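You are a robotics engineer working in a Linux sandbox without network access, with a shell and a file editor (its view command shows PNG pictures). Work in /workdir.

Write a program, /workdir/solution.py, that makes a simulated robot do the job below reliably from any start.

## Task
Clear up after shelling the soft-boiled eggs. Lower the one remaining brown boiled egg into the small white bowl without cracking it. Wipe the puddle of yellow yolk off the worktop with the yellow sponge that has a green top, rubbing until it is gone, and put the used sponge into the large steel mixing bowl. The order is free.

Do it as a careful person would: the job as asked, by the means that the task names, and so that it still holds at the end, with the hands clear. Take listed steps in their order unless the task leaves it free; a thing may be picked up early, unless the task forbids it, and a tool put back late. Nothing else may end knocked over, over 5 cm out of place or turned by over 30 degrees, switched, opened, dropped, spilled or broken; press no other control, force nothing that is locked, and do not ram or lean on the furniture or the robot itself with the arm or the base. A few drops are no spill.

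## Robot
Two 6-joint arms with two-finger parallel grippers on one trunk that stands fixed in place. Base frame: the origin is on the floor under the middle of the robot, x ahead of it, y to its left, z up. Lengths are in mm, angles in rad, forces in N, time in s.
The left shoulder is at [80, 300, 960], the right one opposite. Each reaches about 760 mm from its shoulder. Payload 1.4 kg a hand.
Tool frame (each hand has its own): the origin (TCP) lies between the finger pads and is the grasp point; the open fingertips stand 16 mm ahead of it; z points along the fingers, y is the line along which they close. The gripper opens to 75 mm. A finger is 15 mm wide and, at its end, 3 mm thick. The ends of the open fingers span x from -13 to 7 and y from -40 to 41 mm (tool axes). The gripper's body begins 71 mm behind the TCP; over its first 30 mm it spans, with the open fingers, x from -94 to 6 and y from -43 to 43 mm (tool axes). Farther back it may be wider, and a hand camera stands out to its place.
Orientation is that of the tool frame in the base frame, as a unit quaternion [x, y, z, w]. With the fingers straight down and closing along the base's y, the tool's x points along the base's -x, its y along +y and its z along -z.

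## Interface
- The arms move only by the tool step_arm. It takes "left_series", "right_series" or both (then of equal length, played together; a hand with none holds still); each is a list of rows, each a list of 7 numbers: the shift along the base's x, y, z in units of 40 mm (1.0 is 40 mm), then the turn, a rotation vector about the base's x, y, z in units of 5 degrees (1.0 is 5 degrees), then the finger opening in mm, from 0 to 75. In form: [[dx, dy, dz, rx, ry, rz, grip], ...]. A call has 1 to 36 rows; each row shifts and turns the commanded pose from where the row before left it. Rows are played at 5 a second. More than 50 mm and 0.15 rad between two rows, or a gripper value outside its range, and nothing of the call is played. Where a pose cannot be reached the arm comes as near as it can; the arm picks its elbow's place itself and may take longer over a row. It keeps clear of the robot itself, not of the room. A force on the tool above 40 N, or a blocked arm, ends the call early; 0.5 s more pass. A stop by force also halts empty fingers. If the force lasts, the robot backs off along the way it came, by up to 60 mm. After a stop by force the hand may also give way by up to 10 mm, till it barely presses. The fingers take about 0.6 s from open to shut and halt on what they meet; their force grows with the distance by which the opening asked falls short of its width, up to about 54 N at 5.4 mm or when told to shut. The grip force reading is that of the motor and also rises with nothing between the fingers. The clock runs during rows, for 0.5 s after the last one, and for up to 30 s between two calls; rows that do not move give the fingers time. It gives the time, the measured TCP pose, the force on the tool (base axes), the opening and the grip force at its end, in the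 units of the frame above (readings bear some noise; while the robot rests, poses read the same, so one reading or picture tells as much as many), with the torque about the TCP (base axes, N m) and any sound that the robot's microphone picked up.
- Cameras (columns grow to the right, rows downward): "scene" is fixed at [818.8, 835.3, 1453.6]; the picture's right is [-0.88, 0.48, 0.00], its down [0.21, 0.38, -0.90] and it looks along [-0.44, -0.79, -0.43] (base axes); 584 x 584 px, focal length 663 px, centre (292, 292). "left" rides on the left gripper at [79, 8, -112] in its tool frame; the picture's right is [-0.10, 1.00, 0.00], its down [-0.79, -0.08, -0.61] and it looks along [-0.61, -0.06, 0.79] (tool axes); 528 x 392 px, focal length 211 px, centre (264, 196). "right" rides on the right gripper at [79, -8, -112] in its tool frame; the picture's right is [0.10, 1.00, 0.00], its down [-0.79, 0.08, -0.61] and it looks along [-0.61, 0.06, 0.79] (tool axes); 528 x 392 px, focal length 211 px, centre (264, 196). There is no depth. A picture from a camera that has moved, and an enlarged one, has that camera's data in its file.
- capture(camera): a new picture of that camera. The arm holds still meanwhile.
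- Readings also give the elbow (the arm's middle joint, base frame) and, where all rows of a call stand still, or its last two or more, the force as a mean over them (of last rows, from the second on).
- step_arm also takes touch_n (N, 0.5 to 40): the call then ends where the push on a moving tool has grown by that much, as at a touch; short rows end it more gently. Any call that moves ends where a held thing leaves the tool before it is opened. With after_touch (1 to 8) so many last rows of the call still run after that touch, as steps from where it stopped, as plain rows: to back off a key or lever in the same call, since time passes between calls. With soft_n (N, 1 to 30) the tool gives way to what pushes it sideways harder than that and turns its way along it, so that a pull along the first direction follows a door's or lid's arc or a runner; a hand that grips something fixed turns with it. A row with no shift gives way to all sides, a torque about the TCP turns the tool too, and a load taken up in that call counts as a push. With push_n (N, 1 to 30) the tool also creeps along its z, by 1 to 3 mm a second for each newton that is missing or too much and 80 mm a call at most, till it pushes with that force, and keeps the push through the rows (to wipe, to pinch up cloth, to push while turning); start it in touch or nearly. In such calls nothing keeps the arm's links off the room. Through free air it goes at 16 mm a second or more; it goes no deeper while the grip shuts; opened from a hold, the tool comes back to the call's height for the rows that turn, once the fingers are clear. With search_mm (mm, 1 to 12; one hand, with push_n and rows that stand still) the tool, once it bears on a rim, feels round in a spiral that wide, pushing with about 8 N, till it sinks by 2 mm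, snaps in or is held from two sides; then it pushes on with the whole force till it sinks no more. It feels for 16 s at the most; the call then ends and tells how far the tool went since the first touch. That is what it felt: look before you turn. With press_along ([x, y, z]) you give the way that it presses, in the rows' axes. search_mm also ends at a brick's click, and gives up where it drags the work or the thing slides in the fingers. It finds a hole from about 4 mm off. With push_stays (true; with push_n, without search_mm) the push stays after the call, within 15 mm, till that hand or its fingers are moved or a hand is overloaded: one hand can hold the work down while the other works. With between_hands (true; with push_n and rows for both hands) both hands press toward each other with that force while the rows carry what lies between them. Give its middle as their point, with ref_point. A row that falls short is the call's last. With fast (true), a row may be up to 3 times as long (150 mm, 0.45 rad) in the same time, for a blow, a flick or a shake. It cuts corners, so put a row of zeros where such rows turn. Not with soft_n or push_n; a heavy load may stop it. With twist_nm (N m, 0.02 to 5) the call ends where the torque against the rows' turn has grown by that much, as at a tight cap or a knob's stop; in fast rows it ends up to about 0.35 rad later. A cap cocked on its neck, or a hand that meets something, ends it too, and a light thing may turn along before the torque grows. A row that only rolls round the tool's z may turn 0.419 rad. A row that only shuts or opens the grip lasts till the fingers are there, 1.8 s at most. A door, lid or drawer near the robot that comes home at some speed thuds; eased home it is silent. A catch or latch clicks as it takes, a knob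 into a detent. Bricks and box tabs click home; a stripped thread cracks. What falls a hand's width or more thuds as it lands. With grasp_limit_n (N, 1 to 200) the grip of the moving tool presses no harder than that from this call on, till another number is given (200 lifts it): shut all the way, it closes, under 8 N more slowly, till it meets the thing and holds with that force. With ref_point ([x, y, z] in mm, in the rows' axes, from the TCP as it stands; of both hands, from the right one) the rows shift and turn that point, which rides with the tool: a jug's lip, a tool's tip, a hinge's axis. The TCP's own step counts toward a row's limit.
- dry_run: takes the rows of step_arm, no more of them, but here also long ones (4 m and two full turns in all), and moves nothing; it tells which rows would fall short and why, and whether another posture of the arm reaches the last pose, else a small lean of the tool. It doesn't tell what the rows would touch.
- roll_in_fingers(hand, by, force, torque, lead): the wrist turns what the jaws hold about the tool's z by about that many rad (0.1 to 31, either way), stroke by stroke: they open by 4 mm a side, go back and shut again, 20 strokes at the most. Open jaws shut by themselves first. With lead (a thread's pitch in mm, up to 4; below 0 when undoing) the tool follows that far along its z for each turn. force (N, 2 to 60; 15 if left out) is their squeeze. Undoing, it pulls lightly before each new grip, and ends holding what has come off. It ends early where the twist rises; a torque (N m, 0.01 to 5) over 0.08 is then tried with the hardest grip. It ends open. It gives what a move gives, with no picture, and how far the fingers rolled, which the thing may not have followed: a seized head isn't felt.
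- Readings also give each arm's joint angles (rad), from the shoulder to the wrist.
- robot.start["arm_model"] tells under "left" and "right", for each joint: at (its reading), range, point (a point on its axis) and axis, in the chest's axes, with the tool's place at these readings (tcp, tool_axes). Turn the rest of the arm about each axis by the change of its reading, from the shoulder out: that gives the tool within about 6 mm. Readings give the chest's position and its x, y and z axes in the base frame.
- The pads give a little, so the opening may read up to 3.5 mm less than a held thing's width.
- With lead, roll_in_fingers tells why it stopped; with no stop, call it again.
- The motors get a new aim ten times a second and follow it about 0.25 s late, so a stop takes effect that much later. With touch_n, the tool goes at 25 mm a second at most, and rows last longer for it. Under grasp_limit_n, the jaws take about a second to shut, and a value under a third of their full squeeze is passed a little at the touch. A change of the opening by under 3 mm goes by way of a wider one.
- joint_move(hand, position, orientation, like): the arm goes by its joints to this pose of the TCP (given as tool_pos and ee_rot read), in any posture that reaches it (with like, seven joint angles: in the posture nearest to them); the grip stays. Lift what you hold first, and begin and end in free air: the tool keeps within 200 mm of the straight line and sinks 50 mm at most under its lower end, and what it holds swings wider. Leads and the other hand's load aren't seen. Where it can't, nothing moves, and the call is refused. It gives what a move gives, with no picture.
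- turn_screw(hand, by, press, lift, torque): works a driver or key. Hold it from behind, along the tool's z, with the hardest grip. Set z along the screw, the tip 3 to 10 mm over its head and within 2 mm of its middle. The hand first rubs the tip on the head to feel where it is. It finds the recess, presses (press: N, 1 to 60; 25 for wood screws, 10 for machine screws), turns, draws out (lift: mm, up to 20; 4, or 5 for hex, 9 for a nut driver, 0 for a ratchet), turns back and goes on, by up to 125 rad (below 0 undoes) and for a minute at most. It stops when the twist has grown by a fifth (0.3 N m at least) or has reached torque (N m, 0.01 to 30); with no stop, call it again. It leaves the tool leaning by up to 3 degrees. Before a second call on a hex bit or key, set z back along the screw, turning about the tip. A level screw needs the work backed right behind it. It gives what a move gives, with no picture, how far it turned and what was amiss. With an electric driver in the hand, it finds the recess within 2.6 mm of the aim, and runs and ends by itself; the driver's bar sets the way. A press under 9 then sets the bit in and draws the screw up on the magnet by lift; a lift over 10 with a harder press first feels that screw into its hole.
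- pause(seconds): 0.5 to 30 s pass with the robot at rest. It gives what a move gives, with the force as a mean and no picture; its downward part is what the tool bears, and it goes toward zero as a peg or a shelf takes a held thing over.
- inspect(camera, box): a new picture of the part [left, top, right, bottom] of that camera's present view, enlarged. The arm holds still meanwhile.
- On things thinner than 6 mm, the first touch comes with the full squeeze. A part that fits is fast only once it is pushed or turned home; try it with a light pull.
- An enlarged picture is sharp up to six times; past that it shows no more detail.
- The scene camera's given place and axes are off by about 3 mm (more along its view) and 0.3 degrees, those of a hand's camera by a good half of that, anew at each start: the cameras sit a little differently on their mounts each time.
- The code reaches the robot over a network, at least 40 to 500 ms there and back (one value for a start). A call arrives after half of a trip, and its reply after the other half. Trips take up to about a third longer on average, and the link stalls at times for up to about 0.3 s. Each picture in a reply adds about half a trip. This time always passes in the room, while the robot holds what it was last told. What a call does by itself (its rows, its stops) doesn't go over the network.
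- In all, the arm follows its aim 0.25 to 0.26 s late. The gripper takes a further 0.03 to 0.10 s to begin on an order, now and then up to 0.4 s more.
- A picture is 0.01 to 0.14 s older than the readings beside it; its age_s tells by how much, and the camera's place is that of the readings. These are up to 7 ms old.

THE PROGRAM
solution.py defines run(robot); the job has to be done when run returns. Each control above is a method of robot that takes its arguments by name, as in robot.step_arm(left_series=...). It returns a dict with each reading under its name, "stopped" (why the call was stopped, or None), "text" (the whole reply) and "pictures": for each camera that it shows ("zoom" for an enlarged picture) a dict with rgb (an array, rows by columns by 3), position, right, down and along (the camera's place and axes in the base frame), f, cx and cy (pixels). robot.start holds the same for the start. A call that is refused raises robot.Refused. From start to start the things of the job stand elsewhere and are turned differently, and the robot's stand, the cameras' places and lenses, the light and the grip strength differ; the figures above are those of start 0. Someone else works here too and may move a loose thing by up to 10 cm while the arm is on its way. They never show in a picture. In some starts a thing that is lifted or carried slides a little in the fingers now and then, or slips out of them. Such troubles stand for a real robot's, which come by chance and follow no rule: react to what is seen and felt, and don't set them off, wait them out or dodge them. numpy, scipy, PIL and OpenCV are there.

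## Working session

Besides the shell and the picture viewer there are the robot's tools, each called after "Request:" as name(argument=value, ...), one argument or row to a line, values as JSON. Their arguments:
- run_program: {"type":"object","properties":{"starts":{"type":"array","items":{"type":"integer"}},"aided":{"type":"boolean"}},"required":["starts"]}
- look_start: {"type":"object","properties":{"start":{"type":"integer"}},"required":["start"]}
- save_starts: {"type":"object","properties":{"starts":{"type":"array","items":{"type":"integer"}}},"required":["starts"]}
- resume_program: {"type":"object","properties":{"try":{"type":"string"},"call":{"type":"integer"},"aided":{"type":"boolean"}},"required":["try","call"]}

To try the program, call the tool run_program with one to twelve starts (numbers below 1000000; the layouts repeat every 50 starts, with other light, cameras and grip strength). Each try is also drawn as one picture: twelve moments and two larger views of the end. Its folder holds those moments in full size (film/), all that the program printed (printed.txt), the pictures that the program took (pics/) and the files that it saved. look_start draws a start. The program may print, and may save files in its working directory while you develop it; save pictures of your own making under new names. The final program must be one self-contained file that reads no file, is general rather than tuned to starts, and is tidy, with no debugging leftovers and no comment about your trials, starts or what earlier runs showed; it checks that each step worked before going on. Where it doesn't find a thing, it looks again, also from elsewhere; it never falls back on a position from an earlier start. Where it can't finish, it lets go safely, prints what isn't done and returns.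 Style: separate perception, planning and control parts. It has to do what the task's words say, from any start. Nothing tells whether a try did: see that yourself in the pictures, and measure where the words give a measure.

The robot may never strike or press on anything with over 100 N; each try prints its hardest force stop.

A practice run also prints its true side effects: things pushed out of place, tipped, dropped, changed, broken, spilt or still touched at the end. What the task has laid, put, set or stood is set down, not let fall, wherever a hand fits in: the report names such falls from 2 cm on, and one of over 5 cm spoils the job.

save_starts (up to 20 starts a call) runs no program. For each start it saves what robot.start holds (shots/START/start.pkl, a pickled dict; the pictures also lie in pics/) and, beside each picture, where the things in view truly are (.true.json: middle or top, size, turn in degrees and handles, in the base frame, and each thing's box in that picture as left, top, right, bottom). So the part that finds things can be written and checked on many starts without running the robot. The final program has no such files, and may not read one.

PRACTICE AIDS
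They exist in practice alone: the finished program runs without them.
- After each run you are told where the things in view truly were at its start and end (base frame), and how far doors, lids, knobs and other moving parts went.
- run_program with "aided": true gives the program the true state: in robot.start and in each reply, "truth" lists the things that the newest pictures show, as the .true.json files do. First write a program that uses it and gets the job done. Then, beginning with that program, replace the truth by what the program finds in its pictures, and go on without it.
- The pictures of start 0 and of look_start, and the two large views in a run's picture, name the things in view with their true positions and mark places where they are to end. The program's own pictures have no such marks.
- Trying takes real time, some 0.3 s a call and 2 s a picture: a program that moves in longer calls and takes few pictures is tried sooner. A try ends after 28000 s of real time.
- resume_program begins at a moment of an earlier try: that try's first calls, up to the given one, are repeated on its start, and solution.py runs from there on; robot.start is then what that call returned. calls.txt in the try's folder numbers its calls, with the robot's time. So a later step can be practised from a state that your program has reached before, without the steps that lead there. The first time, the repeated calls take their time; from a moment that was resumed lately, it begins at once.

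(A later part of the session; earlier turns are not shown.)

```bash
cd /workdir && cat src/2_plan.py
```

```text
# ======================================================================================
# Planning
# ======================================================================================

OPEN = 75.0
NUDGE_OPENING = 32.0
EGG_IN_TOOL = np.array([-1.0, 0.0, 6.5])  # near the fingertips, so that the egg meets the bowl before they do
SPONGE_GRIP_HEIGHT = 14.0  # of the TCP over the sponge's middle: the fingertips stay off the worktop
TURN_STEP = 15.0
TURNS = np.arange(-6, 7) * TURN_STEP  # by which the sponge may be turned on the worktop, in degrees


def tool_axes(heading, tilt, roll=0.0):
    """Fingers leaning from straight down toward a heading, then rolled; all in degrees."""
    return yawed(heading) @ about(Y, -np.radians(tilt)) @ np.diag([-1.0, 1.0, -1.0]) @ yawed(roll)


def angle_between(a, b):
    return np.degrees(np.linalg.norm(rotation_vector(a @ np.swapaxes(b, -1, -2)), axis=-1))


class ArmModel:
    """An arm's kinematics, with the joint offsets by which the hand differs from its readings.

    Joints: base, shoulder, elbow, wrist pitch, wrist yaw, roll.
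    """
    SHOULDER, UPPER, FORE, LINK, ELBOW_BEND = 20.0, 264.0, 252.3, 74.0, 0.240
    WRIST = np.array([-44.0, 0.0, -166.5])
    LONGEST, EASY = 513.0, 490.0  # from the shoulder to the wrist's pitch joint
    LOW = np.array([-1.5, -1.2, 0.0, -1.5, -1.45, -2.0])
    HIGH = np.array([1.5, 2.0, 2.9, 1.5, 1.45, 2.0])
    STRIDE = np.array([0.09, 0.06, 0.09, 0.12, 0.12, 0.14])  # in one row; more makes the arm sway

    def __init__(self, base):
        self.base = base
        self.offsets = np.zeros(4)
        self.sightings = []

    def bearing(self, point):
        return math.degrees(math.atan2(point[1] - self.base[1], point[0] - self.base[0]))

    def offset_axes(self, place, axes):
        """The axes of the base, of the three pitch joints, of the yaw and of the roll."""
        pitch = unit(np.cross(UP, place + axes @ self.WRIST - self.base))
        roll = axes[..., 2] + 0 * pitch
        return np.stack([UP + 0 * pitch, pitch, unit(np.cross(pitch, roll)), roll], axis=-1)

    def true_axes(self, place, read):
        return rotation(self.offset_axes(place, read) @ self.offsets) @ read

    def read_axes(self, place, true):
        read = true
        for _ in range(3):
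            read = rotation(-self.offset_axes(place, read) @ self.offsets) @ true
        return read

    def calibrate(self, place, read, normals, weights):
        """Find the offsets that make the room's edges, as seen so far, run along the base's axes."""
        axes = self.offset_axes(place, read)
        if len(normals) < 30:
            return
        if not self.sightings:
            turns = np.radians(grid(*[np.arange(-10, 10.1, 1.25)] * 3))
            votes = np.exp(-(np.abs(rotation(turns) @ normals.T).min(axis=1) / 0.018) ** 2) @ weights
            self.offsets = np.linalg.pinv(axes) @ turns[votes.argmax()]
        self.sightings.append((axes, normals, weights))

        def residuals(offsets):
            skews = [np.abs(n @ rotation(a @ offsets).T).min(axis=1) * w / 0.012 for a, n, w in self.sightings]
            skews = np.concatenate(skews)
            return np.concatenate([skews / np.sqrt(1 + skews ** 2), offsets / 0.04])

        self.offsets = least_squares(residuals, self.offsets, x_scale=0.01, max_nfev=30).x

    def inverse(self, place, read):
        """Joint angles, and the stretch that the pose asks of the arm."""
        wrist = place + read @ self.WRIST - self.base
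        base = np.arctan2(wrist[..., 1], wrist[..., 0])
        local = about(UP, -base) @ read
        pitch = np.arctan2(local[..., 0, 2], local[..., 2, 2]) % (2 * math.pi)
        yaw = np.arcsin(np.clip(local[..., 1, 2], -1, 1))
        roll = np.arctan2(local[..., 1, 0], local[..., 1, 1])
        out = np.linalg.norm(wrist[..., :2], axis=-1) - self.SHOULDER - self.LINK * np.sin(pitch)
        up = wrist[..., 2] - self.LINK * np.cos(pitch)
        stretch = np.hypot(out, up)
        elbow = np.arccos((np.clip(stretch, 50, self.LONGEST) ** 2 - self.UPPER ** 2 - self.FORE ** 2)
                          / (2 * self.UPPER * self.FORE))
        shoulder = np.arctan2(out, up) - np.arctan2(self.FORE * np.sin(elbow), self.UPPER + self.FORE * np.cos(elbow))
        elbow = elbow + self.ELBOW_BEND
        return np.stack([base, shoulder, elbow, pitch - shoulder - elbow, yaw, roll], axis=-1), stretch

    def forward(self, joints):
        base, shoulder, elbow, bend, yaw, roll = np.moveaxis(joints, -1, 0)
        pitch = shoulder + elbow + bend
        links = ((self.UPPER, shoulder), (self.FORE, shoulder + elbow - self.ELBOW_BEND), (self.LINK, pitch))
        out = self.SHOULDER + sum(length * np.sin(angle) for length, angle in links)
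        up = sum(length * np.cos(angle) for length, angle in links)
        read = about(UP, base) @ about(Y, pitch) @ about(X, -yaw) @ about(UP, roll)
        return self.base + np.stack([out * np.cos(base), out * np.sin(base), up], axis=-1) - read @ self.WRIST, read

    def nearest(self, place, true):
        """The pose itself or, where the arm cannot take it, one near it that it can."""
        joints, _ = self.inverse(place, self.read_axes(place, true))
        place, read = self.forward(np.clip(joints, self.LOW, self.HIGH))
        return place, self.true_axes(place, read)

    def strain(self, place, true):
        """0 for an easy pose, about 5 at the end of the reach or of a joint's range, steeply more beyond."""
        joints, stretch = self.inverse(place, self.read_axes(place, true))
        room = np.minimum(joints - self.LOW, self.HIGH - joints).min(axis=-1)
        tight = np.maximum((stretch - self.EASY) / (self.LONGEST - self.EASY), 1 - room / 0.15).clip(0)
        return 5 * tight ** 2 + 100 * (tight - 1).clip(0)


def hand_points(opening):
    """Points on the hand, in the tool frame: those of the fingers' ends, and all the others."""
    def fingers(heights):
        points = []
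        for z in heights:
            back = np.interp(z, (-57, -40, -20, 0, 16), (-94, -48, -27, -15, -8))
            thick = np.interp(z, (-57, 0, 16), (26, 5, 3))
            sides = np.outer((-1, 1), (opening / 2, opening / 2 + thick)).ravel()
            points.append(grid(np.linspace(back, 6, 2 + int(-back / 25)), sides, [z]))
        return np.vstack(points)

    plate = grid((-94, -60, -25, 6), np.linspace(-43, 43, 5), (-72, -89))
    ring = circle(8) * 29
    housing = np.vstack([ring + (-44, 0, z) for z in (-103, -118, -140, -165, -190)])
    stalk = grid(np.linspace(-15, 75, 10), (-7, 7), (-4, 4))
    stalk[:, 2] += -123.5 + 0.09 * stalk[:, 0]
    camera = grid((-11, 11), (-19, 0, 19), (-11, 11)) @ about(Y, -0.65).T + (86, 0, -120)
    return fingers((16, 4, -8)), np.vstack([fingers((-20, -32, -44, -57, -69)), plate, housing, stalk, camera])


def placed(points, place, axes):
    """Points of the tool frame in the base frame, for one pose or many."""
    return points @ np.swapaxes(axes, -1, -2) + place[..., None, :]


def gap_to_wall(points, shape, foot):
    """Distance from a bowl's wall."""
    spot = np.stack([flat_distance(points, foot), points[..., 2] - foot[2]], axis=-1)
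    wall, gap = np.array(shape.wall, float), np.inf
    for a, b in zip(wall, wall[1:]):
        along = ((spot - a) @ (b - a) / ((b - a) @ (b - a))).clip(0, 1)
        gap = np.minimum(gap, np.linalg.norm(spot - a - along[..., None] * (b - a), axis=-1))
    return gap


def gap_to_bowl(points, shape, foot):
    """Distance from the drum that encloses a bowl, below 0 inside it: nothing is to get under the rim."""
    beside, above = flat_distance(points, foot) - shape.radius, points[..., 2] - foot[2] - shape.height
    return np.hypot(beside.clip(0), above.clip(0)) + np.maximum(beside, above).clip(None, 0)


def height_over_bowl(points, shape, foot):
    return points[..., 2] - foot[2] - np.interp(flat_distance(points, foot), *np.array(shape.wall).T)


class Worktop:
    """What is known of the things on the worktop."""

    def __init__(self):
        self.bowls = {}
        self.egg = None
        self.sponge = None
        self.yolk = None

    def gap(self, points, skip=None):
        """The least distance of these points from all things but `skip`."""
        gaps = [np.full(points.shape[:-1], 500.0)]
        gaps += [gap_to_bowl(points, shape, foot) for shape, foot in self.bowls.items() if shape is not skip]
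        if self.egg is not None and self.egg is not skip:
            gaps.append(np.linalg.norm(points - self.egg.centre, axis=-1) - EGG_HALF[0])
        if self.sponge is not None and self.sponge is not skip:
            gaps.append((np.abs((points - self.sponge.centre) @ self.sponge.axes) - SPONGE_HALF).max(axis=-1))
        return np.min(gaps, axis=0).min(axis=-1)

    def overhang(self, place):
        """How far a place may lie in front of the worktop, which surely reaches as near as the yolk."""
        return 0 * place[..., 0] if self.yolk is None else (self.yolk[0] - 45 - place[..., 0]).clip(0)


def crowding(gap, wanted):
    """0 with the wanted gap, 5 with half of it, 20 at a touch."""
    return 20 * (1 - gap / wanted).clip(0) ** 2


def pose_cost(model, worktop, place, axes, opening, target):
    """How awkward poses are in which the fingers work on `target`."""
    place = place + 0 * axes[..., 0]
    cost = model.strain(place, axes)
    likely = cost < cost.min() + 40
    tips, rest = (placed(points, place[likely], axes[likely]) for points in hand_points(opening))
    cost[likely] += (crowding(np.minimum(worktop.gap(tips, target), worktop.gap(rest, target)), 32)
                     + crowding(rest[..., 2].min(axis=-1) - WORKTOP, 24))
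    cost[~likely] += 100
    return cost


def straight(start, end, step=35.0, turn=6.0):
    """Evenly spaced poses after `start`, up to `end`."""
    count = max(1, math.ceil(np.linalg.norm(end[0] - start[0]) / step), math.ceil(angle_between(start[1], end[1]) / turn))
    share = np.arange(1, count + 1)[:, None] / count
    return start[0] + share * (end[0] - start[0]), rotation(share * rotation_vector(end[1] @ start[1].T)) @ start[1]


def plan_route(model, worktop, start, end, body, laden):
    """Poses that lead from `start` to `end` and keep the points of `body` off the things."""
    def detours(pose):
        inward = unit((model.base - pose[0]) * (1, 1, 0))
        return [model.nearest(pose[0] + UP * up + inward * back, pose[1])
                for up, back in ((0, 0), (45, 0), (95, 0), (150, 40), (0, 50), (70, 70), (140, 130))]

    def cost(a, b):
        length = np.linalg.norm(b[0] - a[0])
        places, axes = model.nearest(*straight(a, b, step=15))
        points = placed(body, places, axes)
        tight = (crowding(worktop.gap(points), 35) + crowding(points[..., 2].min(axis=-1) - WORKTOP, 25)
                 + laden * worktop.overhang(places) / 50)
        return tight.mean() * (length + 2 * angle_between(a[1], b[1])) / 15 + length / 40

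    firsts = [(cost(start, pose), pose) for pose in detours(start)]
    lasts = [(cost(pose, end), pose) for pose in detours(end)]
    (_, first), (_, last) = min(itertools.product(firsts, lasts),
                                key=lambda pair: pair[0][0] + cost(pair[0][1], pair[1][1]) + pair[1][0])
    return [first, last, end]


def backed_off(pose, distance):
    """A pose from which the open fingers can slide down round what lies at `pose`."""
    place, axes = pose
    return place + unit(0.6 * UP - axes[..., 2]) * distance, axes


def grip_cost(model, worktop, place, axes, target):
    """How awkward grips are, counting how far the reach puts the fingers out of line on their way down."""
    above, _ = model.nearest(*backed_off((place, axes), 48))
    askew = ((above - model.nearest(place, axes)[0]) * axes[..., 1]).sum(axis=-1)
    return pose_cost(model, worktop, place, axes, OPEN, target) + (askew / 3) ** 2


def plan_look(model, target, height, before):
    """A pose this high over the worktop, and short of the target, with the fingers pointing at it."""
    heading = model.bearing(target)
    place = np.array([*target[:2], WORKTOP + height]) - yawed(heading)[:, 0] * before
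    tilts = np.arange(14.0, 60.0, 2.0)
    axes = tool_axes(heading, tilts)
    cost = model.strain(place, axes) + np.abs(tilts - 0.85 * math.degrees(math.atan2(before, height))) / 10
    return model.nearest(place, axes[cost.argmin()])


def plan_bowl_look(model, worktop, shape, camera, body):
    """A pose from which the hand's camera (a view in the tool frame) sees the most of a bowl's rim."""
    top = worktop.bowls[shape] + UP * shape.height
    heading = model.bearing(top)
    before, above, tilt = grid(np.arange(0, 121, 15), np.arange(60, 131, 14), np.arange(14, 57, 3)).T
    place, axes = top + np.outer(above, UP) - np.outer(before, yawed(heading)[:, 0]), tool_axes(heading, tilt)
    rim = top + circle(24) * (shape.radius + np.resize((-8, 15), 24))[:, None]
    hidden = 1 - camera.sees((rim - place[:, None]) @ axes).mean(axis=-1)
    steepness = unit(place + axes @ camera.origin - top)[:, 2]
    cost = (model.strain(place, axes) + crowding(worktop.gap(placed(body, place, axes)), 40) + 20 * hidden ** 2
            + 60 * (0.6 - steepness).clip(0) ** 2 + above / 40 + worktop.overhang(place) / 30)
    best = cost.argmin()
    note('bowl look', before[best], above[best], tilt[best], 'hidden', float(hidden[best]), 'steep', steepness[best], cost[best])  #DEV
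    return model.nearest(place[best], axes[best])


def plan_egg_grasp(model, worktop, present):
    """A grip as nearly across the egg as the reach allows: narrow fingers fit best into the bowl."""
    egg = worktop.egg
    swing, tilt = grid(np.arange(-80, 81, 4), np.arange(14, 55, 3)).T
    axes = tool_axes(model.bearing(egg.centre) + swing, tilt)
    place = egg.centre - axes @ EGG_IN_TOOL
    lengthwise = axes[..., 1] @ egg.axes[:, 0]
    cost = (grip_cost(model, worktop, place, axes, egg) + 8 * lengthwise ** 2 + (swing / 45) ** 2
            + ((tilt - 26) / 15) ** 2 + angle_between(axes, present) / 60)
    best = cost.argmin()
    note('egg grasp', swing[best], tilt[best], cost[best])  #DEV
    return (place[best], axes[best]), cost[best]


def plan_sponge_grasp(model, worktop, sponge, deeper=0.0):
    """A grip across the sponge's width in which it can also be rubbed flat over the yolk."""
    end, tilt, behind = grid((0, 180), np.arange(20, 53, 2), (3, 10, 17, 24)).T
    ahead = yawed(sponge.yaw + end)[..., 0]
    axes = tool_axes(sponge.yaw + end, tilt)
    place = sponge.centre + UP * (SPONGE_GRIP_HEIGHT - deeper) - ahead * behind[:, None]
    heading = model.bearing(worktop.yolk)
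    wiping = worktop.yolk + UP * 25 + np.outer(25 - behind, yawed(heading)[:, 0])
    wiping = model.strain(wiping, tool_axes(heading, tilt))
    awkward = grip_cost(model, worktop, place, axes, worktop.sponge)
    cost = awkward + np.minimum(wiping, 5 + wiping / 10) + ((tilt - 28) / 20) ** 2 + (behind / 14) ** 2
    best = cost.argmin()
    return (place[best], axes[best]), cost[best] - (cost - awkward).min()


def better_places(model, worktop):
    """Shifts of the sponge, each with the cost of gripping it there after each of the TURNS."""
    sponge = worktop.sponge
    spare = max(sponge.centre[0] - worktop.yolk[0], 0.0)  # the worktop surely reaches as near as the yolk
    for pull, aside in grid(np.linspace(0, spare, 1 + round(spare / 30)), (-40, 0, 40)):
        shift = np.array([-pull, aside, 0.0])
        centre = sponge.centre + shift
        tight = (crowding(worktop.gap(centre[None], sponge) - 54, 20)
                 + crowding(flat_distance(centre, worktop.yolk) - 65, 35))
        grasp = np.array([plan_sponge_grasp(model, worktop, Thing(centre, yawed(sponge.yaw + turn)))[1] for turn in TURNS])
        skew = wrap(sponge.yaw + TURNS - model.bearing(centre), 180)
        yield shift, (np.minimum(2 * grasp, 25 + flat_distance(centre, model.base) / 10) + (skew / 25) ** 2 * (grasp < 12)
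                      + tight + np.linalg.norm(shift) / 40 + np.abs(TURNS) / 60)


def plan_nudge(model, worktop):
    """How the fingertips, pressed on the sponge's top, can slide and turn it to where it can be gripped.

    Gives the opening, the tool's axes at the start, the shift and the turn in degrees.
    """
    sponge = worktop.sponge
    swings = TURNS[1:-1]
    styles = [(tilt, 0) for tilt in (25, 35, 44, 52)] + list(itertools.product((55, 63, 70), (-80, 80)))
    tilt, roll = np.repeat(np.array(styles, float), len(swings), axis=0).T
    swing = np.tile(swings, len(styles))
    axes = tool_axes(model.bearing(sponge.centre) + swing, tilt, roll)

    def press_cost(centre):
        cost = (swing / 60) ** 2 + (tilt / 60) ** 2
        for opening, group in ((NUDGE_OPENING, roll == 0), (0.0, roll != 0)):
            place, _ = pressing_pose(centre, axes[group])
            cost[group] += pose_cost(model, worktop, place, axes[group], opening, sponge)
        return cost

    first, options = press_cost(sponge.centre), []
    for shift, outcomes in better_places(model, worktop):
        last = press_cost(sponge.centre + shift)
        for index, (turn, outcome) in itertools.product(range(len(axes)), zip(TURNS, outcomes)):
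            if swing[index] + turn in swings and not (turn and roll[index]) and (shift[0] or turn):
                options.append((outcome + first[index] + last[index + round(turn / TURN_STEP)], index, shift, turn))
    cost, index, shift, turn = min(options, key=lambda option: option[0])
    note('nudge', cost, (tilt[index], roll[index]), swing[index], shift, turn)  #DEV
    return (0.0 if roll[index] else NUDGE_OPENING), axes[index], shift, turn


def pressing_pose(centre, axes):
    """The pose in which the fingertips touch the middle of the sponge's top."""
    return centre + UP * (SPONGE_HALF[2] + 4) - axes @ np.array([-1.0, 0.0, 14.0]), axes


def plan_pinch(model, worktop):
    """A grip on as much of a corner or end of the sponge as the open fingers get round, and its cost."""
    sponge = worktop.sponge
    ring = circle(180)
    rim = ring / np.abs(ring / SPONGE_HALF).max(axis=1, keepdims=True) @ yawed(sponge.yaw).T
    swing, tilt = grid(np.arange(-60, 61, 4), np.arange(24, 55, 3)).T
    heading = model.bearing(sponge.centre) + swing
    places, bites = [], []
    for frame in yawed(heading):
        points = rim @ frame
        depth, side, _ = points[points[:, 0].argsort()].T
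        left, right = np.maximum.accumulate(side), np.minimum.accumulate(side)
        last = np.flatnonzero((left - right < OPEN - 2) & (depth < 0))[-1]
        places.append(sponge.centre + frame @ (depth[last] - 10, (left[last] + right[last]) / 2, SPONGE_GRIP_HEIGHT - 6))
        bites.append(depth[last] - depth[0])
    place, axes = np.array(places), tool_axes(heading, tilt)
    cost = grip_cost(model, worktop, place, axes, sponge) + ((45 - np.array(bites)).clip(0) / 8) ** 2
    best = cost.argmin()
    note('pinch', swing[best], tilt[best], bites[best], cost[best])  #DEV
    return (place[best], axes[best]), cost[best]


def plan_pull(model, worktop, pose):
    """A way back from the hob and upward that is clear for as far as the hand may spring."""
    aside, rise = grid(np.arange(-30, 31, 10), (30, 40, 50, 60)).T
    ways = yawed(aside) @ about(Y, np.radians(rise)) @ -X
    places = pose[0] + ways[:, None] * np.arange(25, 201, 25)[:, None]
    gaps = worktop.gap(placed(np.vstack(hand_points(40)), places, pose[1]), worktop.sponge)
    return ways[(crowding(gaps, 50).sum(axis=1) + (aside / 20) ** 2 + rise / 15).argmin()]


def plan_lay_down(model, worktop, grip):
    """The pose in which to let go of the sponge, pinched in the pose `grip`, at a better place."""
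    centre, options = worktop.sponge.centre, []
    for shift, outcomes in better_places(model, worktop):
        place, axes = centre + shift + yawed(TURNS) @ (grip[0] - centre), yawed(TURNS) @ grip[1]
        cost = outcomes + pose_cost(model, worktop, place, axes, OPEN, worktop.sponge) + crowding(-shift[:1], 50)
        options += zip(cost, place, axes)
    return min(options, key=lambda option: option[0])[1:]


def plan_topple(model, worktop):
    """The poses between which the shut fingers push over the sponge that stands on its side."""
    sponge = worktop.sponge
    way, swing, tilt = grid((-1, 1), np.arange(-60, 61, 15), np.arange(15, 61, 5)).T  # -1 leaves it green side up
    push = np.outer(way, unit(sponge.axes[:, 2] * (1, 1, 0)))
    axes = tool_axes(model.bearing(sponge.centre) + swing, tilt)
    place = sponge.centre + UP * 13 - axes[..., 2] * 16
    start, end, landing = place - push * 52, place + push * 35, sponge.centre + push * 50
    cost = (pose_cost(model, worktop, start, axes, 0.0, None) + pose_cost(model, worktop, end, axes, 0.0, sponge)
            + crowding(worktop.gap(landing[:, None], sponge) - 25, 30) + worktop.overhang(landing) / 2 + 8 * way)
    best = cost.argmin()
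    note('topple', way[best], swing[best], tilt[best], cost[best])  #DEV
    return (start[best], axes[best]), (end[best], axes[best])


def plan_strokes(spots, along, count):
    """Where to land the sponge, one stroke after another, so that it covers the most yolk that is left.

    The sponge takes up what lies under it but pushes aside what its edge meets, so it
    is lifted between strokes, and each stroke is short and runs along its length.
    """
    axes = np.column_stack([along, np.cross(UP, along)])
    cells, amounts = np.unique(np.round(spots @ axes / 4) * 4, axis=0, return_counts=True)
    amounts = np.sqrt(amounts)
    places = grid(*(np.arange(low - 12, high + 13, 4) for low, high in zip(cells.min(axis=0), cells.max(axis=0))))
    offsets = (places[:, None] - cells) / (40, 22)
    cover = np.exp(-(offsets ** 6 + 0.15 * offsets ** 2).sum(axis=-1))
    novelty, chosen = np.ones(len(places)), []
    for _ in range(count):
        best = (cover @ amounts * novelty).argmax()
        amounts *= 1 - 0.7 * cover[best]
        novelty[np.abs(places - places[best])[:, 1] < 6] *= 0.85
        chosen.append(axes @ places[best])
    return chosen


def plan_set_down(model, worktop, shape, load, opening, fragility):
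    """How to bring `load` (points in the tool frame) lowest into a bowl with the hand clear of the rim.

    `fragility` weighs each mm that the load would sink when let go. Gives the pose over the bowl,
    the pose in it, and how awkward that is.
    """
    foot = worktop.bowls[shape]
    heading = model.bearing(foot)
    outward = yawed(heading)[:, 0]
    tips, rest = hand_points(opening)
    swing, tilt, ahead = grid((-24, 0, 24), np.arange(0, 61, 2), np.arange(-24, 25, 4)).T
    axes = tool_axes(heading + swing, tilt)
    place = foot + np.outer(ahead, outward) - axes @ load.mean(axis=0)
    place[:, 2] -= np.minimum(*(height_over_bowl(placed(points, place, axes), shape, foot).min(axis=-1) - margin
                                for points, margin in ((load, 0), (tips, 7))))
    heights = placed(load, place, axes)[..., 2]
    over = place + np.outer(foot[2] + shape.height + 28 - heights.min(axis=-1), UP - 0.1 * outward)
    middle = heights.mean(axis=-1)
    cost = (model.strain(place, axes) + 0.2 * model.strain(over - 15 * outward, axes)
            + ((middle - middle.min()) * fragility) ** 2 + (swing / 20) ** 2 + (ahead * fragility / 3) ** 2)
    likely = np.argsort(cost)[:400]
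    gap = np.inf
    for share in (0.0, 0.15, 0.3, 0.5, 0.75):
        points = placed(rest, *model.nearest(place[likely] + share * (over - place)[likely], axes[likely]))
        gap = np.minimum(gap, gap_to_wall(points, shape, foot).min(axis=-1))
        gap = np.minimum(gap, np.minimum(worktop.gap(points, shape), points[..., 2].min(axis=-1) - WORKTOP))
    choice = (cost[likely] + 1.5 * crowding(gap, 17)).argmin()
    best = likely[choice]
    note('set down', swing[best], tilt[best], 'ahead', ahead[best], 'middle', middle[best], middle.min(), 'gap', gap[choice], 'cost', cost[best])  #DEV
    return model.nearest(over[best], axes[best]), (place[best], axes[best]), cost[best]
```

```bash
cd /workdir && sed -n 262,400p src/3_ctl.py; cat src/9_dev.py; cat dev/ed.py; cat summ.py
```

```text
            found = finder(view)
        compare(name, 'locate', found)  #DEV
        return found

    def park(self):
        base = self.arm.model.base
        heading = math.copysign(15, base[1])
        place = np.array([*base[:2], WORKTOP + 160]) + yawed(heading)[:, 0] * 225
        self.arm.travel(self.worktop, (place, tool_axes(heading, 15)), speed=190)

    def get_ready(self):
        """Draw back from the worktop's edge, beside which the hand may hang, and rise over it."""
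        self.arm.shift(-X * np.clip(self.arm.place[0] - 275, 0, 70), speed=150)
        self.park()

    def hover(self, name, finder, plan, gaps, sideways):
        """Come nearer in stages, looking anew at each, till the open fingers are in line just over a thing."""
        arm, stage = self.arm, 0
        goal = plan()
        for _ in range(len(gaps) + 9):
            pose = backed_off(goal, gaps[stage])
            if stage == 0:
                arm.travel(self.worktop, arm.model.nearest(*pose))
                self.note_bowl(self.scene())
            else:
                arm.reach(pose, speed=70)
            seen = finder(arm.look(), arm.level)
            if seen is None:
                raise Setback(f"the {name} is no longer in view")
            compare(name, f'stage {stage}', seen)  #DEV
            moved = flat_distance(seen.centre, getattr(self.worktop, name).centre)
            setattr(self.worktop, name, seen)
            before, goal = goal, plan()
            turned = angle_between(before[1], goal[1])
            if moved > (40 if stage == 0 else 14) or turned > (30 if stage == 0 else 14):
                stage = 0
            elif stage < len(gaps) - 1:
                stage += 1
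            elif abs((goal[0] - arm.place) @ goal[1][:, 1]) < sideways:
                return goal
            else:
                sideways += 0.5
        raise Setback(f"the {name} does not keep still")

    def sight_bowl(self):
        """Find the bowl from close by. Gives the picture, and how far the bowl was from its last known place."""
        arm, shape, bowls = self.arm, self.bowl, self.worktop.bowls
        for _ in range(4):
            arm.travel(self.worktop, plan_bowl_look(arm.model, self.worktop, shape, arm.camera, arm.body), speed=120)
            view = arm.look()
            foot = find_bowl(view, shape, bowls[shape], 140, arm.level, slack=15)
            compare(shape.name, 'hand', foot)  #DEV
            if foot is None:
                bowls[shape] = self.locate(shape.name, self.search_bowl)
                continue
            moved, bowls[shape] = flat_distance(foot, bowls[shape]), foot
            if moved < 40:
                return view, moved
        raise Setback(f"the {shape.name} could not be made out")

    def go_over_bowl(self, opening, fragility):
        """Bring the held thing over the bowl. Gives that pose and the one in which to let go."""
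        arm, shape, bowls = self.arm, self.bowl, self.worktop.bowls
        for again in range(4):
            _, moved = self.sight_bowl()
            over, inside, cost = plan_set_down(arm.model, self.worktop, shape, arm.load, opening, fragility)
            if cost > 120:
                raise Setback(f"the {shape.name} is out of reach")
            arm.follow([over], speed=90)
            foot = find_bowl(arm.look(), shape, bowls[shape], 110, arm.level, slack=15)
            compare(shape.name, 'over', foot)  #DEV
            if foot is not None and flat_distance(foot, bowls[shape]) < 18:
                return over, (inside[0] + 0.3 * (foot - bowls[shape]), inside[1])
            if again and moved < 8 and foot is None:  # too little of the rim shows from here
                return over, inside
        raise Setback(f"the {shape.name} does not keep still")

    def set_down(self, over, pose, opening):
        """Lower the held thing till it rests, let go, and draw the hand back."""
        arm, (place, axes) = self.arm, pose
        way_out = unit(over[0] - place)
        arm.reach((place + way_out * 45, axes), speed=60)
        arm.reach((place + way_out * 13, axes), speed=40)
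        arm.settle((place + way_out * 13, axes), sideways=2.0, otherwise=6.0)
        arm.reach(pose, speed=18)
        arm.touch_down(place[2])
        note('down at', arm.place - place)  #DEV
        if np.linalg.norm(arm.place - place) > 25:
            raise Setback("the load did not come to rest where it should")
        arm.shift(-0.3 * arm.lag)
        arm.open(opening)
        arm.follow([(place + way_out * 40, axes), (over[0] + UP * 8, over[1])], speed=60)

    def put_into_bowl(self, fragility):
        opening = self.release_opening()
        self.set_down(*self.go_over_bowl(opening, fragility), opening)

    def put_back(self):
        """Set the held thing down where it was taken from."""
        over = self.arm.model.nearest(*backed_off(self.arm.taken_at, 70))
        self.arm.travel(self.worktop, over, speed=100)
        self.set_down(over, self.arm.taken_at, self.release_opening())

    def lies_in_bowl(self, colour):
        """Whether a thing of this colour is to be seen in the bowl."""
        view, _ = self.sight_bowl()
        share = share_in_bowl(view, colour(view), self.bowl, self.worktop.bowls[self.bowl])
        note('share in', self.bowl.name, share)  #DEV
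        return share > 0.015

    def recover(self):
        """After a setback: keep what is still held, else open; and rise clear."""
        arm = self.arm
        if arm.held is not None:
            arm.close(arm.squeeze)
        if arm.held is None or arm.width < 15:
            arm.open()
        arm.follow([(np.array([*arm.place[:2], max(arm.place[2], WORKTOP + 135)]), arm.pose[1])], speed=80)
        arm.renew_aim()

    def carry_out(self):
        try:
            for _ in range(ATTEMPTS):
                self.done = succeeds(self.make_sure_of_bowl) and succeeds(self.attempt)
                if self.done:
                    break
                succeeds(self.recover)
        except Impasse as impasse:
            print(f"Giving up: {impasse}")
            succeeds(self.recover)
        if self.arm.held is not None and not succeeds(self.put_back):
            succeeds(self.recover)
            succeeds(self.put_back)
        succeeds(self.park)

    def make_sure_of_bowl(self):
        """An empty hand sees more, and no way is safe while the bowl's place is unknown."""
        if self.bowl not in self.worktop.bowls:
            self.worktop.bowls[self.bowl] = self.locate(self.bowl.name, self.search_bowl)


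# ---- development only
import pickle, sys
np.set_printoptions(precision=1, suppress=True, linewidth=200)
TRUTH, KEPT, LOGF = {}, [], []
NAMES = {'egg': 'boiled egg', 'white bowl': 'cereal bowl', 'steel bowl': 'steel mixing bowl', 'sponge': 'sponge'}
_print = print
def note(*a):
    if not LOGF: LOGF.append(open('log.txt', 'w'))
    _print(*[f'{x:.2f}' if isinstance(x, float) else x for x in a], file=LOGF[0], flush=True)
    if a[0] == 'RESULT': _print(*a)
def print(*a):
    if not a[0].startswith('Done'): note('!!', *a); _print(*a)
class Recorder:
    def __init__(self, robot):
        self.r, self.start, self.Refused = robot, robot.start, robot.Refused
        self.eat(robot.start)
    def eat(self, reply):
        for t in reply.pop('truth', []):
            old = TRUTH.get(t['name'])
            TRUTH[t['name']] = t
            if old and 'bowl' in t['name'] and np.linalg.norm(np.subtract(old['centre'], t['centre'])) > 1.5: note('MOVED', t['name'], old['centre'], t['centre'])
        return reply
    def __getattr__(self, n):
        return lambda **k: self.eat(getattr(self.r, n)(**k))
def tyaw(t):
    if 'corners' not in t: return t['yaw']
    c = np.array(t['corners']); a, b = c[0]-c[1], c[2]-c[1]
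    d = a if np.linalg.norm(a[:2]) > np.linalg.norm(b[:2]) else b
    return wrap(math.degrees(math.atan2(d[1], d[0])), 180)
def trace(arm, r, n):
    t = TRUTH.get('boiled egg' if arm.side == 'left' else 'sponge')
    extra = {k: v for k, v in r.items() if isinstance(v, str) and k not in ('text', 'stopped')}
    p, A = arm.pose
    tt = f"| {np.array(t['centre']).astype(int)} y{tyaw(t):.0f} {t.get('top_z','')} tool {np.round((t['centre'] - p) @ A).astype(int)}" if t else ''
    f = sys._getframe(2); names = []
    while f and len(names) < 3: names.append(f.f_code.co_name); f = f.f_back
    note(f"{r['clock']:.0f} {arm.side[0]} {'<'.join(x for x in names if x != 'follow')} {n}", p, f"h{math.degrees(math.atan2(-A[0,1],A[1,1])):.0f} t{math.degrees(math.acos(-A[2,2])):.0f}", 'lag', np.round(arm.lag).astype(int), f"F{np.linalg.norm(r[arm.side+'_force']):.0f} w{arm.width} {r[arm.side+'_finger_force']}", tt, extra or '')
def compare(name, tag, found):
    t = TRUTH.get(NAMES[name])
    if found is None: return note('  see', name, tag, None)
    if isinstance(found, Thing):
        note('  see', name, tag, found.centre, round(found.yaw), *(('err', found.centre - t['centre'], round(wrap(found.yaw - tyaw(t), 180))) if t else ()))
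    else:
        note('  see', name, tag, found, *(('err', (found - t['centre'])[:2]) if t else ()))
def keep(arm, view):
    f = sys._getframe(2)
    KEPT.append(dict(rgb=view.rgb, position=view.origin, right=view.axes[0], down=view.axes[1], along=view.axes[2], f=view.focal, cx=view.middle[0]+.5, cy=view.middle[1]+.5,
                     side=arm.side, pose=arm.pose, read=arm.read_axes, level=arm.level, width=arm.width, held=arm.held and (arm.held.centre, arm.held.axes), truth=dict(TRUTH), tag=f.f_code.co_name))
    pickle.dump(KEPT[-1], open(f'view{len(KEPT)-1:02d}.pkl', 'wb'))
    note('  view', len(KEPT) - 1, f.f_code.co_name, 'offsets', np.degrees(arm.model.offsets))
def finale(robot, worktop):
    if worktop.yolk is not None:
        u, v = np.clip(View(robot.start['pictures']['scene']).project(worktop.yolk), 90, 584 - 90)
        robot.inspect(camera='scene', box=[int(u - 90), int(v - 90), int(u + 90), int(v + 90)])
def sub(f, a, b):
    f='/workdir/src/'+f; s=open(f).read(); assert s.count(a)==1,(f,s.count(a),a); open(f,'w').write(s.replace(a,b))
def between(f, a, b, new):
    f='/workdir/src/'+f; s=open(f).read(); assert s.count(a)==1,(f,s.count(a),a); i=s.index(a); j=s.index(b,i+1) if b else len(s); open(f,'w').write(s[:i]+new+s[j:])
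H,PE,PL,C,DV='0_head.py','1_perc.py','2_plan.py','3_ctl.py','9_dev.py'
import sys,re,glob,os
for d in sorted(glob.glob(f'runs/{sys.argv[1]}_*'),key=lambda d:int(d.split('start')[1])):
    if len(sys.argv)>2 and d.split('start')[1] not in sys.argv[2:]: continue
    L=open(d+'/log.txt').read().split('\n'); sq=lambda s:re.sub(r'\[ ','[',re.sub(r' +',' ',s))
    print('==',d,'smears',[int(l.split()[1]) for l in L if l.startswith('smears')],[l for l in L if l.startswith('RESULT')])
    out=[]
    for l in L:
        if l.startswith(('egg held','down at','MOVED','!!','nudge','SLID')): out.append(sq(l)[:110])
        if l.startswith('set down'): w=l.split(); out.append(f'plan t{w[3][:-3]} a{w[5][:-3]} gap{w[10][:-1]}')
        if l.startswith('mismatch'): out.append('mis'+sq(l[l.rindex('['):]))
        if 'heard' in l: out.append(l.split()[0]+l[l.index('{'):])
    print('  ',' | '.join(out))
```

```bash
cd /workdir && cat src/1_perc.py
```

```text
# ======================================================================================
# Perception
# ======================================================================================

class View:
    """A picture with its camera's geometry and two colour measures that ignore brightness."""

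    def __init__(self, picture):
        self.rgb = np.ascontiguousarray(picture["rgb"], dtype=np.uint8)
        self.origin = np.array(picture["position"], float)
        self.axes = np.array([picture[key] for key in ("right", "down", "along")], float)
        self.focal = float(picture["f"])
        self.middle = np.array([picture["cx"], picture["cy"]]) - 0.5
        self.size = np.array(self.rgb.shape[1::-1])
        smooth = cv2.GaussianBlur(self.rgb.astype(np.float32) / 255, (0, 0), 0.7)
        self.value = smooth.max(axis=2)
        scale = np.maximum(self.value, 0.15)
        self.redness = (smooth[..., 0] - smooth[..., 1]) / scale
        self.yellowness = (smooth[..., 1] - smooth[..., 2]) / scale
        self.clear = np.ones(self.value.shape, bool)  # not hidden by the camera's own hand or its load

    def turn(self, matrix, pivot):
        self.origin = pivot + matrix @ (self.origin - pivot)
        self.axes = self.axes @ matrix.T

    def project(self, points):
        local = (points - self.origin) @ self.axes.T
        return local[..., :2] / np.maximum(local[..., 2:], 1.0) * self.focal + self.middle

    def rays(self, pixels):
        return unit((pixels - self.middle) / self.focal @ self.axes[:2] + self.axes[2])

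    def on_level(self, pixels, height):
        rays = self.rays(pixels)
        return self.origin + rays * (height - self.origin[2]) / np.minimum(rays[..., 2:], -1e-3)

    def box_round(self, points):
        """Left, top, right and bottom of the part of the picture that shows these points."""
        pixels = self.project(points).clip(0, self.size)
        return [int(edge) for edge in (*pixels.min(axis=0), *pixels.max(axis=0))]

    def shows(self, pixels, border=0):
        return np.all((pixels >= border) & (pixels <= self.size - 1 - border), axis=-1)

    def sees(self, points):
        """1 for each point that is in plain view, else 0."""
        return sample(self.clear, self.project(points))

    def silhouette(self, points):
        """The part of the picture that the convex hull of these points covers."""
        points = points[(points - self.origin) @ self.axes[2] > 20]
        mask = np.zeros(self.value.shape, np.uint8)
        if len(points):
            cv2.fillConvexPoly(mask, cv2.convexHull(self.project(points).round().astype(np.int32)), 1)
        return mask > 0


def sample(image, pixels):
    return map_coordinates(image, [pixels[..., 1], pixels[..., 0]], output=np.float32, order=1)


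def egg_colour(view):
    return ((view.redness > 0.21) & (view.yellowness > 0.06) & (view.yellowness < 0.42)
            & (view.redness + view.yellowness > 0.42))


def yolk_colour(view):
    return (view.redness > 0.13) & (view.yellowness > 0.44) & (view.redness + view.yellowness > 0.66)


def green_colour(view):
    return (view.redness < -0.1) & (view.yellowness > 0.02)


def foam_colour(view):
    pale = (view.value > 0.88) & (view.yellowness > 0.25) & (view.redness < 0.12)  # in full light
    return pale | (view.yellowness > 0.36) & (view.yellowness < 0.6) & (view.redness < 0.25)


def sponge_colour(view):
    both = (green_colour(view) | foam_colour(view)).astype(np.uint8)
    return cv2.morphologyEx(both, cv2.MORPH_CLOSE, disc(3)) > 0


def blobs(mask, least, opening=3):
    """The connected patches of a mask, the largest first, each as a mask."""
    mask = mask.astype(np.uint8)
    if opening:
        mask = cv2.morphologyEx(mask, cv2.MORPH_OPEN, disc(opening))
    count, labels, stats, _ = cv2.connectedComponentsWithStats(mask)
    order = sorted(range(1, count), key=lambda i: -stats[i, cv2.CC_STAT_AREA])
    return [labels == i for i in order[:40] if stats[i, cv2.CC_STAT_AREA] >= least]


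def disc(size):
    return cv2.getStructuringElement(cv2.MORPH_ELLIPSE, (size, size))


def grown(mask, pixels):
    return cv2.dilate(mask.astype(np.uint8), disc(2 * pixels + 1)) > 0


def pixels_of(mask):
    return np.argwhere(mask)[:, ::-1].astype(float)


# ---- Convex things, by their outline

BEARINGS = circle(48)[:, :2]


def outline(pixels):
    """How far a set of pixels extends along each bearing."""
    return (pixels @ BEARINGS.T).max(axis=0)


def egg_surface():
    along, around = grid(np.linspace(0, math.pi, 21), np.linspace(0, 2 * math.pi, 28, endpoint=False)).T
    girth = np.sin(along) * (1 - 0.1 * np.cos(along))
    return np.column_stack([np.cos(along), girth * np.cos(around), girth * np.sin(around)]) * EGG_HALF


def sponge_surface(low, high, corner=8.0, edge=2.0):
    """The rounded corners of the sponge's slice between two heights."""
    points = []
    for sx, sy, angle in grid((-1, 1), (-1, 1), np.linspace(0, math.pi / 2, 5)):
        for z, radius in ((low, corner - edge), (low + edge, corner), (high - edge, corner), (high, corner - edge)):
            points.append([sx * (SPONGE_HALF[0] - corner + radius * math.cos(angle)),
                           sy * (SPONGE_HALF[1] - corner + radius * math.sin(angle)), z])
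    return np.array(points)


EGG_SURFACE = egg_surface()
SPONGE_SURFACE = sponge_surface(-SPONGE_HALF[2], SPONGE_HALF[2])
SCOURER_SURFACE = sponge_surface(SPONGE_HALF[2] - SCOURER, SPONGE_HALF[2])
FOAM_SURFACE = sponge_surface(-SPONGE_HALF[2], SPONGE_HALF[2] - SCOURER)


def fit_outline(view, parts, height, rest=np.eye(3), yaws=(0, 45, 90, 135), lean=1.5):
    """Fit a body that rests with its middle at about this height to (mask, surface) pairs.

    Gives the thing, if it fits at all, and the misfit in mm. Where the picture's border cuts an
    outline, that stretch is left out. The body may lean by about `lean` degrees from its `rest`.
    """
    seen = []
    for mask, surface in parts:
        pixels = pixels_of(mask)
        whole = view.shows(pixels[(pixels @ BEARINGS.T).argmax(axis=0)], 2)
        seen.append((outline(pixels) + 0.3, whole, surface @ rest.T))
    if seen[0][1].mean() < 0.5:
        return None, math.inf
    pixels = pixels_of(parts[0][0])
    ray = view.rays(pixels.mean(axis=0))
    spread = np.linalg.norm(view.rays(pixels) - ray, axis=1).max()
    middle = seen[0][2].mean(axis=0)
    distance = 0.85 * np.linalg.norm(seen[0][2] - middle, axis=1).max() / spread
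    start = view.origin + ray * distance - middle
    mm_per_pixel = distance * (ray @ view.axes[2]) ** 1.5 / view.focal
    noise = 1.2 + 0.8 / mm_per_pixel

    def axes(v):
        return rotation(np.radians([v[4], v[5], 0.0])) @ yawed(v[3])

    def gaps(v):
        turned = axes(v).T
        return np.concatenate([(outline(view.project(surface @ turned + v[:3])) - extent)[whole]
                               for extent, whole, surface in seen])

    def residuals(v):
        ratio = gaps(v) / noise
        return np.concatenate([ratio / (1 + ratio ** 2) ** 0.25, [(v[2] - height) / 3.0], v[4:] / lean])

    best = min((least_squares(residuals, [*start, yaw, 0.0, 0.0], max_nfev=30, ftol=1e-3) for yaw in yaws),
               key=lambda fit: fit.cost).x
    misfit = np.abs(gaps(best)).mean() * mm_per_pixel + max(abs(best[2] - height) - 10, 0) / 8
    return (Thing(best[:3], axes(best) @ rest), misfit) if misfit < 4.5 else (None, math.inf)


def may_lie_on_worktop(view, mask, height, reach):
    """Whether a patch fits a thing at this height that extends over (least, most) from its middle."""
    pixels = pixels_of(mask)
    ray = view.rays(pixels.mean(axis=0))
    spread = np.linalg.norm(view.rays(pixels) - ray, axis=1).max()
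    places = view.origin + np.outer(np.linspace(*reach, 40) / spread, ray)
    return np.any(in_work_area(places) & (np.abs(places[:, 2] - height) < 22))


def egg_patches(view):
    yolk = grown(yolk_colour(view), 1)
    tint = view.redness + 0.5 * view.yellowness  # strong on the shaded side
    glow = tint * view.value  # strong on the lit side
    for rough in blobs(egg_colour(view) & ~yolk, 50, opening=5):
        near = grown(rough, 2 + int(0.1 * math.sqrt(rough.sum())))
        around = grown(near, 3) & ~near
        shaded, lit = (measure > 0.5 * (np.percentile(measure[rough], 60) + max(np.median(measure[around]), floor))
                       for measure, floor in ((tint, 0.2), (glow, 0.1)))
        yield from blobs(near & (shaded | lit) & ~yolk, 50, opening=5)[:1]


def find_egg(view, level=WORKTOP):
    height = level + EGG_HALF[2] - 1
    fits = [fit_outline(view, [(mask, EGG_SURFACE)], height, yaws=(20, 110, 200, 290), lean=0.3)
            for mask in egg_patches(view) if may_lie_on_worktop(view, mask, height, (18, 33))]
    return min(fits, key=lambda fit: fit[1], default=(None, math.inf))[0]


def likeness(view, sponge, mask, green):
    """The share of a patch's pixels that have the colour which the sponge would give them."""
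    whole, scourer, foam = (view.silhouette(surface @ sponge.axes.T + sponge.centre)
                            for surface in (SPONGE_SURFACE, SCOURER_SURFACE, FOAM_SURFACE))
    if (view.origin - sponge.centre) @ sponge.axes[:, 2] < SPONGE_HALF[2] - SCOURER:
        scourer &= ~foam
    return (whole & mask & (scourer == green)).sum() / (whole & view.clear | mask).sum()


def find_sponge(view, level=WORKTOP):
    """The sponge: flat with its green side up, or else propped up, on a long side or upside down."""
    green, found = green_colour(view), [(0.0, None)]
    for mask in blobs(sponge_colour(view), 120):
        scourer = blobs(mask & green, 25, opening=2)
        if not scourer:
            continue
        whole, top = (mask, SPONGE_SURFACE), (scourer[0], SCOURER_SURFACE)
        if may_lie_on_worktop(view, mask, level + 24, (30, 70)):
            for quarters, propped in ((0, 0), (0, 18), (1, 0), (2, 0), (3, 0)):
                rest = about(X, quarters * math.pi / 2)
                sponge = fit_outline(view, [whole] if quarters else [whole, top],
                                     level + np.abs(rest[2]) @ SPONGE_HALF + propped, rest, lean=1.5 + propped)[0]
                match = 0.0 if sponge is None else likeness(view, sponge, mask, green) - propped / 400
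                note('sponge likeness', float(match), quarters)  #DEV
                if match > 0.86:
                    return sponge
                if match > 0.7:
                    found.append((match, sponge))
        if top[0].sum() > 80 and may_lie_on_worktop(view, top[0], level + 28, (28, 66)):
            sponge, misfit = fit_outline(view, [top], level + SPONGE_HALF[2])  # the foam may blend with yolk or glare
            found.append((0.7 - misfit / 10, sponge))
    return max(found, key=lambda entry: entry[0])[1]


# ---- Yolk, by its colour

def covered_by(view, sponge, margin):
    """The part of the picture that the sponge covers, when enlarged by the margin."""
    return view.silhouette((SPONGE_SURFACE + margin * np.sign(SPONGE_SURFACE)) @ sponge.axes.T + sponge.centre)


def find_puddle(view, level=WORKTOP, sponge=None):
    """The middle of the largest patch of wet yolk on the worktop."""
    mask = yolk_colour(view) & (view.value > 0.5)
    if sponge is not None:
        mask &= ~covered_by(view, sponge, 6)
    for patch in blobs(mask, 25):
        points = view.on_level(pixels_of(patch), level + 2)
        _, radius = cv2.minEnclosingCircle(points[:, :2].astype(np.float32))
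        if np.all(in_work_area(points)) and 9 < radius < 85:
            return np.array([*np.median(points[:, :2], axis=0), level])
    return None


def find_smears(view, around, radius, sponge):
    """The spots near a place on the worktop that bear yolk, one for each square mm, and the share seen."""
    steps = np.arange(-radius, radius + 1.0)
    spots = around + grid(steps, steps, [0]).reshape(len(steps), len(steps), 3)
    pixels = view.project(spots)
    inside = flat_distance(spots, around) <= radius
    seen = inside & (sample(view.clear & ~covered_by(view, sponge, 8), pixels) > 0.99)
    if not seen.any():
        return spots[seen], 0.0
    red, yellow = (sample(image, pixels) for image in (view.redness, view.yellowness))
    red, yellow = red - np.median(red[seen]), yellow - np.median(yellow[seen])
    stained = seen & (red > 0.07) & (yellow > 0.06) & (red + yellow > 0.19)
    stained = cv2.morphologyEx(stained.astype(np.uint8), cv2.MORPH_OPEN, np.ones((2, 2))) > 0
    return spots[stained], seen.sum() / inside.sum()


# ---- Bowls, by the edges of their rim and wall

class Edges:
    """Tells how well the edges of a picture run along given curves."""

    def __init__(self, view, blur):
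        self.view = view
        grey = np.log(view.rgb.astype(np.float32).mean(axis=2) + 25)
        grey = cv2.GaussianBlur(grey, (0, 0), 0.8)
        dv, du = np.gradient(grey)
        strength = du ** 2 + dv ** 2
        weight = view.clear * max(1, blur / 1.6) / (strength + 0.035 * np.sqrt(strength) + 1e-5)
        self.fields = [cv2.GaussianBlur(field * weight, (0, 0), blur) for field in (du ** 2 - dv ** 2, 2 * du * dv)]
        self.clutter = cv2.GaussianBlur(np.abs(grey - cv2.GaussianBlur(grey, (0, 0), 2.0)), (0, 0), 1.0) * view.clear

    def along(self, points, tangents):
        """From 1 on a sharp edge along the curve, over 0 on a blank, to -1 on one across it."""
        pixels = self.view.project(points)
        u, v = np.moveaxis(unit(self.view.project(points + tangents) - pixels), -1, 0)
        cos, sin = (sample(field, pixels) for field in self.fields)
        return cos * (v ** 2 - u ** 2) - sin * 2 * u * v


def bowl_flanks(view, shape, feet):
    """The two curves along which the camera sees the wall end, for a bowl at each of these places."""
    radii, heights = np.array(shape.wall[1:]).T
    z = np.linspace(0.25, 0.85, 7) * shape.height
    r = np.interp(z, heights, radii)
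    x, y, height = (view.origin - feet).T[..., None, None]
    cosine = (r - np.gradient(r, z) * (z - height)) / np.maximum(np.hypot(x, y), 1)
    angle = np.arctan2(y, x) + np.array([[-1], [1]]) * np.arccos(np.clip(cosine, -1, 1))
    return feet[:, None, None] + np.stack([r * np.cos(angle), r * np.sin(angle), z + 0 * angle], axis=-1), cosine < 1


def bowl_score(edges, shape, feet, count):
    """How well the picture shows this bowl at each of these places: an unbroken rim round a smooth inside."""
    ring = circle(count)
    top = feet[:, None] + UP * shape.height
    outer, inner = (edges.along(top + ring * radius, np.cross(UP, ring))
                    for radius in (shape.radius, shape.radius - shape.lip))
    unbroken = minimum_filter1d(np.maximum(outer, inner), 1 + count // 14, mode="wrap").clip(0)
    in_view = edges.view.sees(top + ring * shape.radius).mean(axis=1)
    rim = (0.35 * unbroken + 0.3 * outer + 0.15 * inner).mean(axis=1) / np.maximum(in_view, 0.6)
    points, exposed = bowl_flanks(edges.view, shape, feet)
    flanks = (edges.along(points, unit(np.gradient(points, axis=2))) * exposed).mean(axis=(1, 2))
    mouth = top + ring * np.resize((0.3, 0.8, 0.55, 0.7), count)[:, None] * (shape.radius - shape.lip)
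    clutter = (sample(edges.clutter, edges.view.project(mouth)).mean(axis=1)
               / np.maximum(edges.view.sees(mouth).mean(axis=1), 0.1))
    return rim + 0.2 * flanks - 2 * clutter


def find_bowl(view, shape, near, within, level=WORKTOP, slack=0.0):
    """The middle of the bowl's foot. `slack` is how far its height may differ from the level."""
    steps = np.arange(-within, within + 1, 7)
    feet = grid(near[0] + steps, near[1] + steps, level + np.unique([-0.55 * slack, 0, 0.55 * slack]))
    top = feet + UP * shape.height
    feet = feet[in_work_area(feet) & view.shows(view.project(top), -80) & (unit(view.origin - top)[:, 2] > 0.2)]
    if not len(feet):
        return None
    pixels_per_mm = view.focal / np.linalg.norm(view.origin - (*near[:2], level + shape.height))
    stages = [(step, Edges(view, np.clip(0.5 + 0.5 * step * pixels_per_mm, 0.7, 7))) for step in (7, 3.5, 1.5, 0.5)]
    rough, found = bowl_score(stages[0][1], shape, feet, 36), []
    for _ in range(4):
        foot = feet[rough.argmax()]
        rough[np.linalg.norm(feet - foot, axis=1) < 16] = -1
        for step, edges in stages[1:]:
            steps = np.arange(-3, 4) * step
            tries = foot + grid(steps, steps, steps if slack else [0])
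            tries = tries[np.abs(tries[:, 2] - level) <= slack]
            scores = bowl_score(edges, shape, tries, 92)
            foot = tries[scores.argmax()]
        found.append((scores.max(), foot))
    score, foot = max(found, key=lambda entry: entry[0])
    note(shape.name, float(score), float(max([s for s, f in found if flat_distance(f, foot) > 25], default=0)))  #DEV
    return foot if score > shape.least_score else None


def share_in_bowl(view, mask, shape, foot):
    """How much of a bowl's mouth a colour mask fills."""
    mouth = view.silhouette(foot + UP * shape.height + circle(36) * (shape.radius - shape.lip))
    return (mask & mouth).sum() / max(mouth.sum(), 1)


# ---- The room's straight edges, which show how a hand's camera is truly turned

def straight_edges(view):
    """For each straight edge in a hand's picture, the normal of its plane of sight and a weight."""
    grey = cv2.createCLAHE(3.0, (4, 4)).apply(cv2.cvtColor(view.rgb, cv2.COLOR_RGB2GRAY))
    lines = cv2.createLineSegmentDetector().detect(grey)[0]
    ends = np.zeros((0, 2, 2)) if lines is None else lines.reshape(-1, 2, 2).astype(float)
    length = np.linalg.norm(ends[:, 0] - ends[:, 1], axis=1)
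    usable = (sample(view.clear, ends.mean(axis=1)) > 0.5) & (length > 14)
    rays = view.rays(ends[usable])
    return unit(np.cross(rays[:, 0], rays[:, 1])), np.minimum(length[usable], 60) / 30
```

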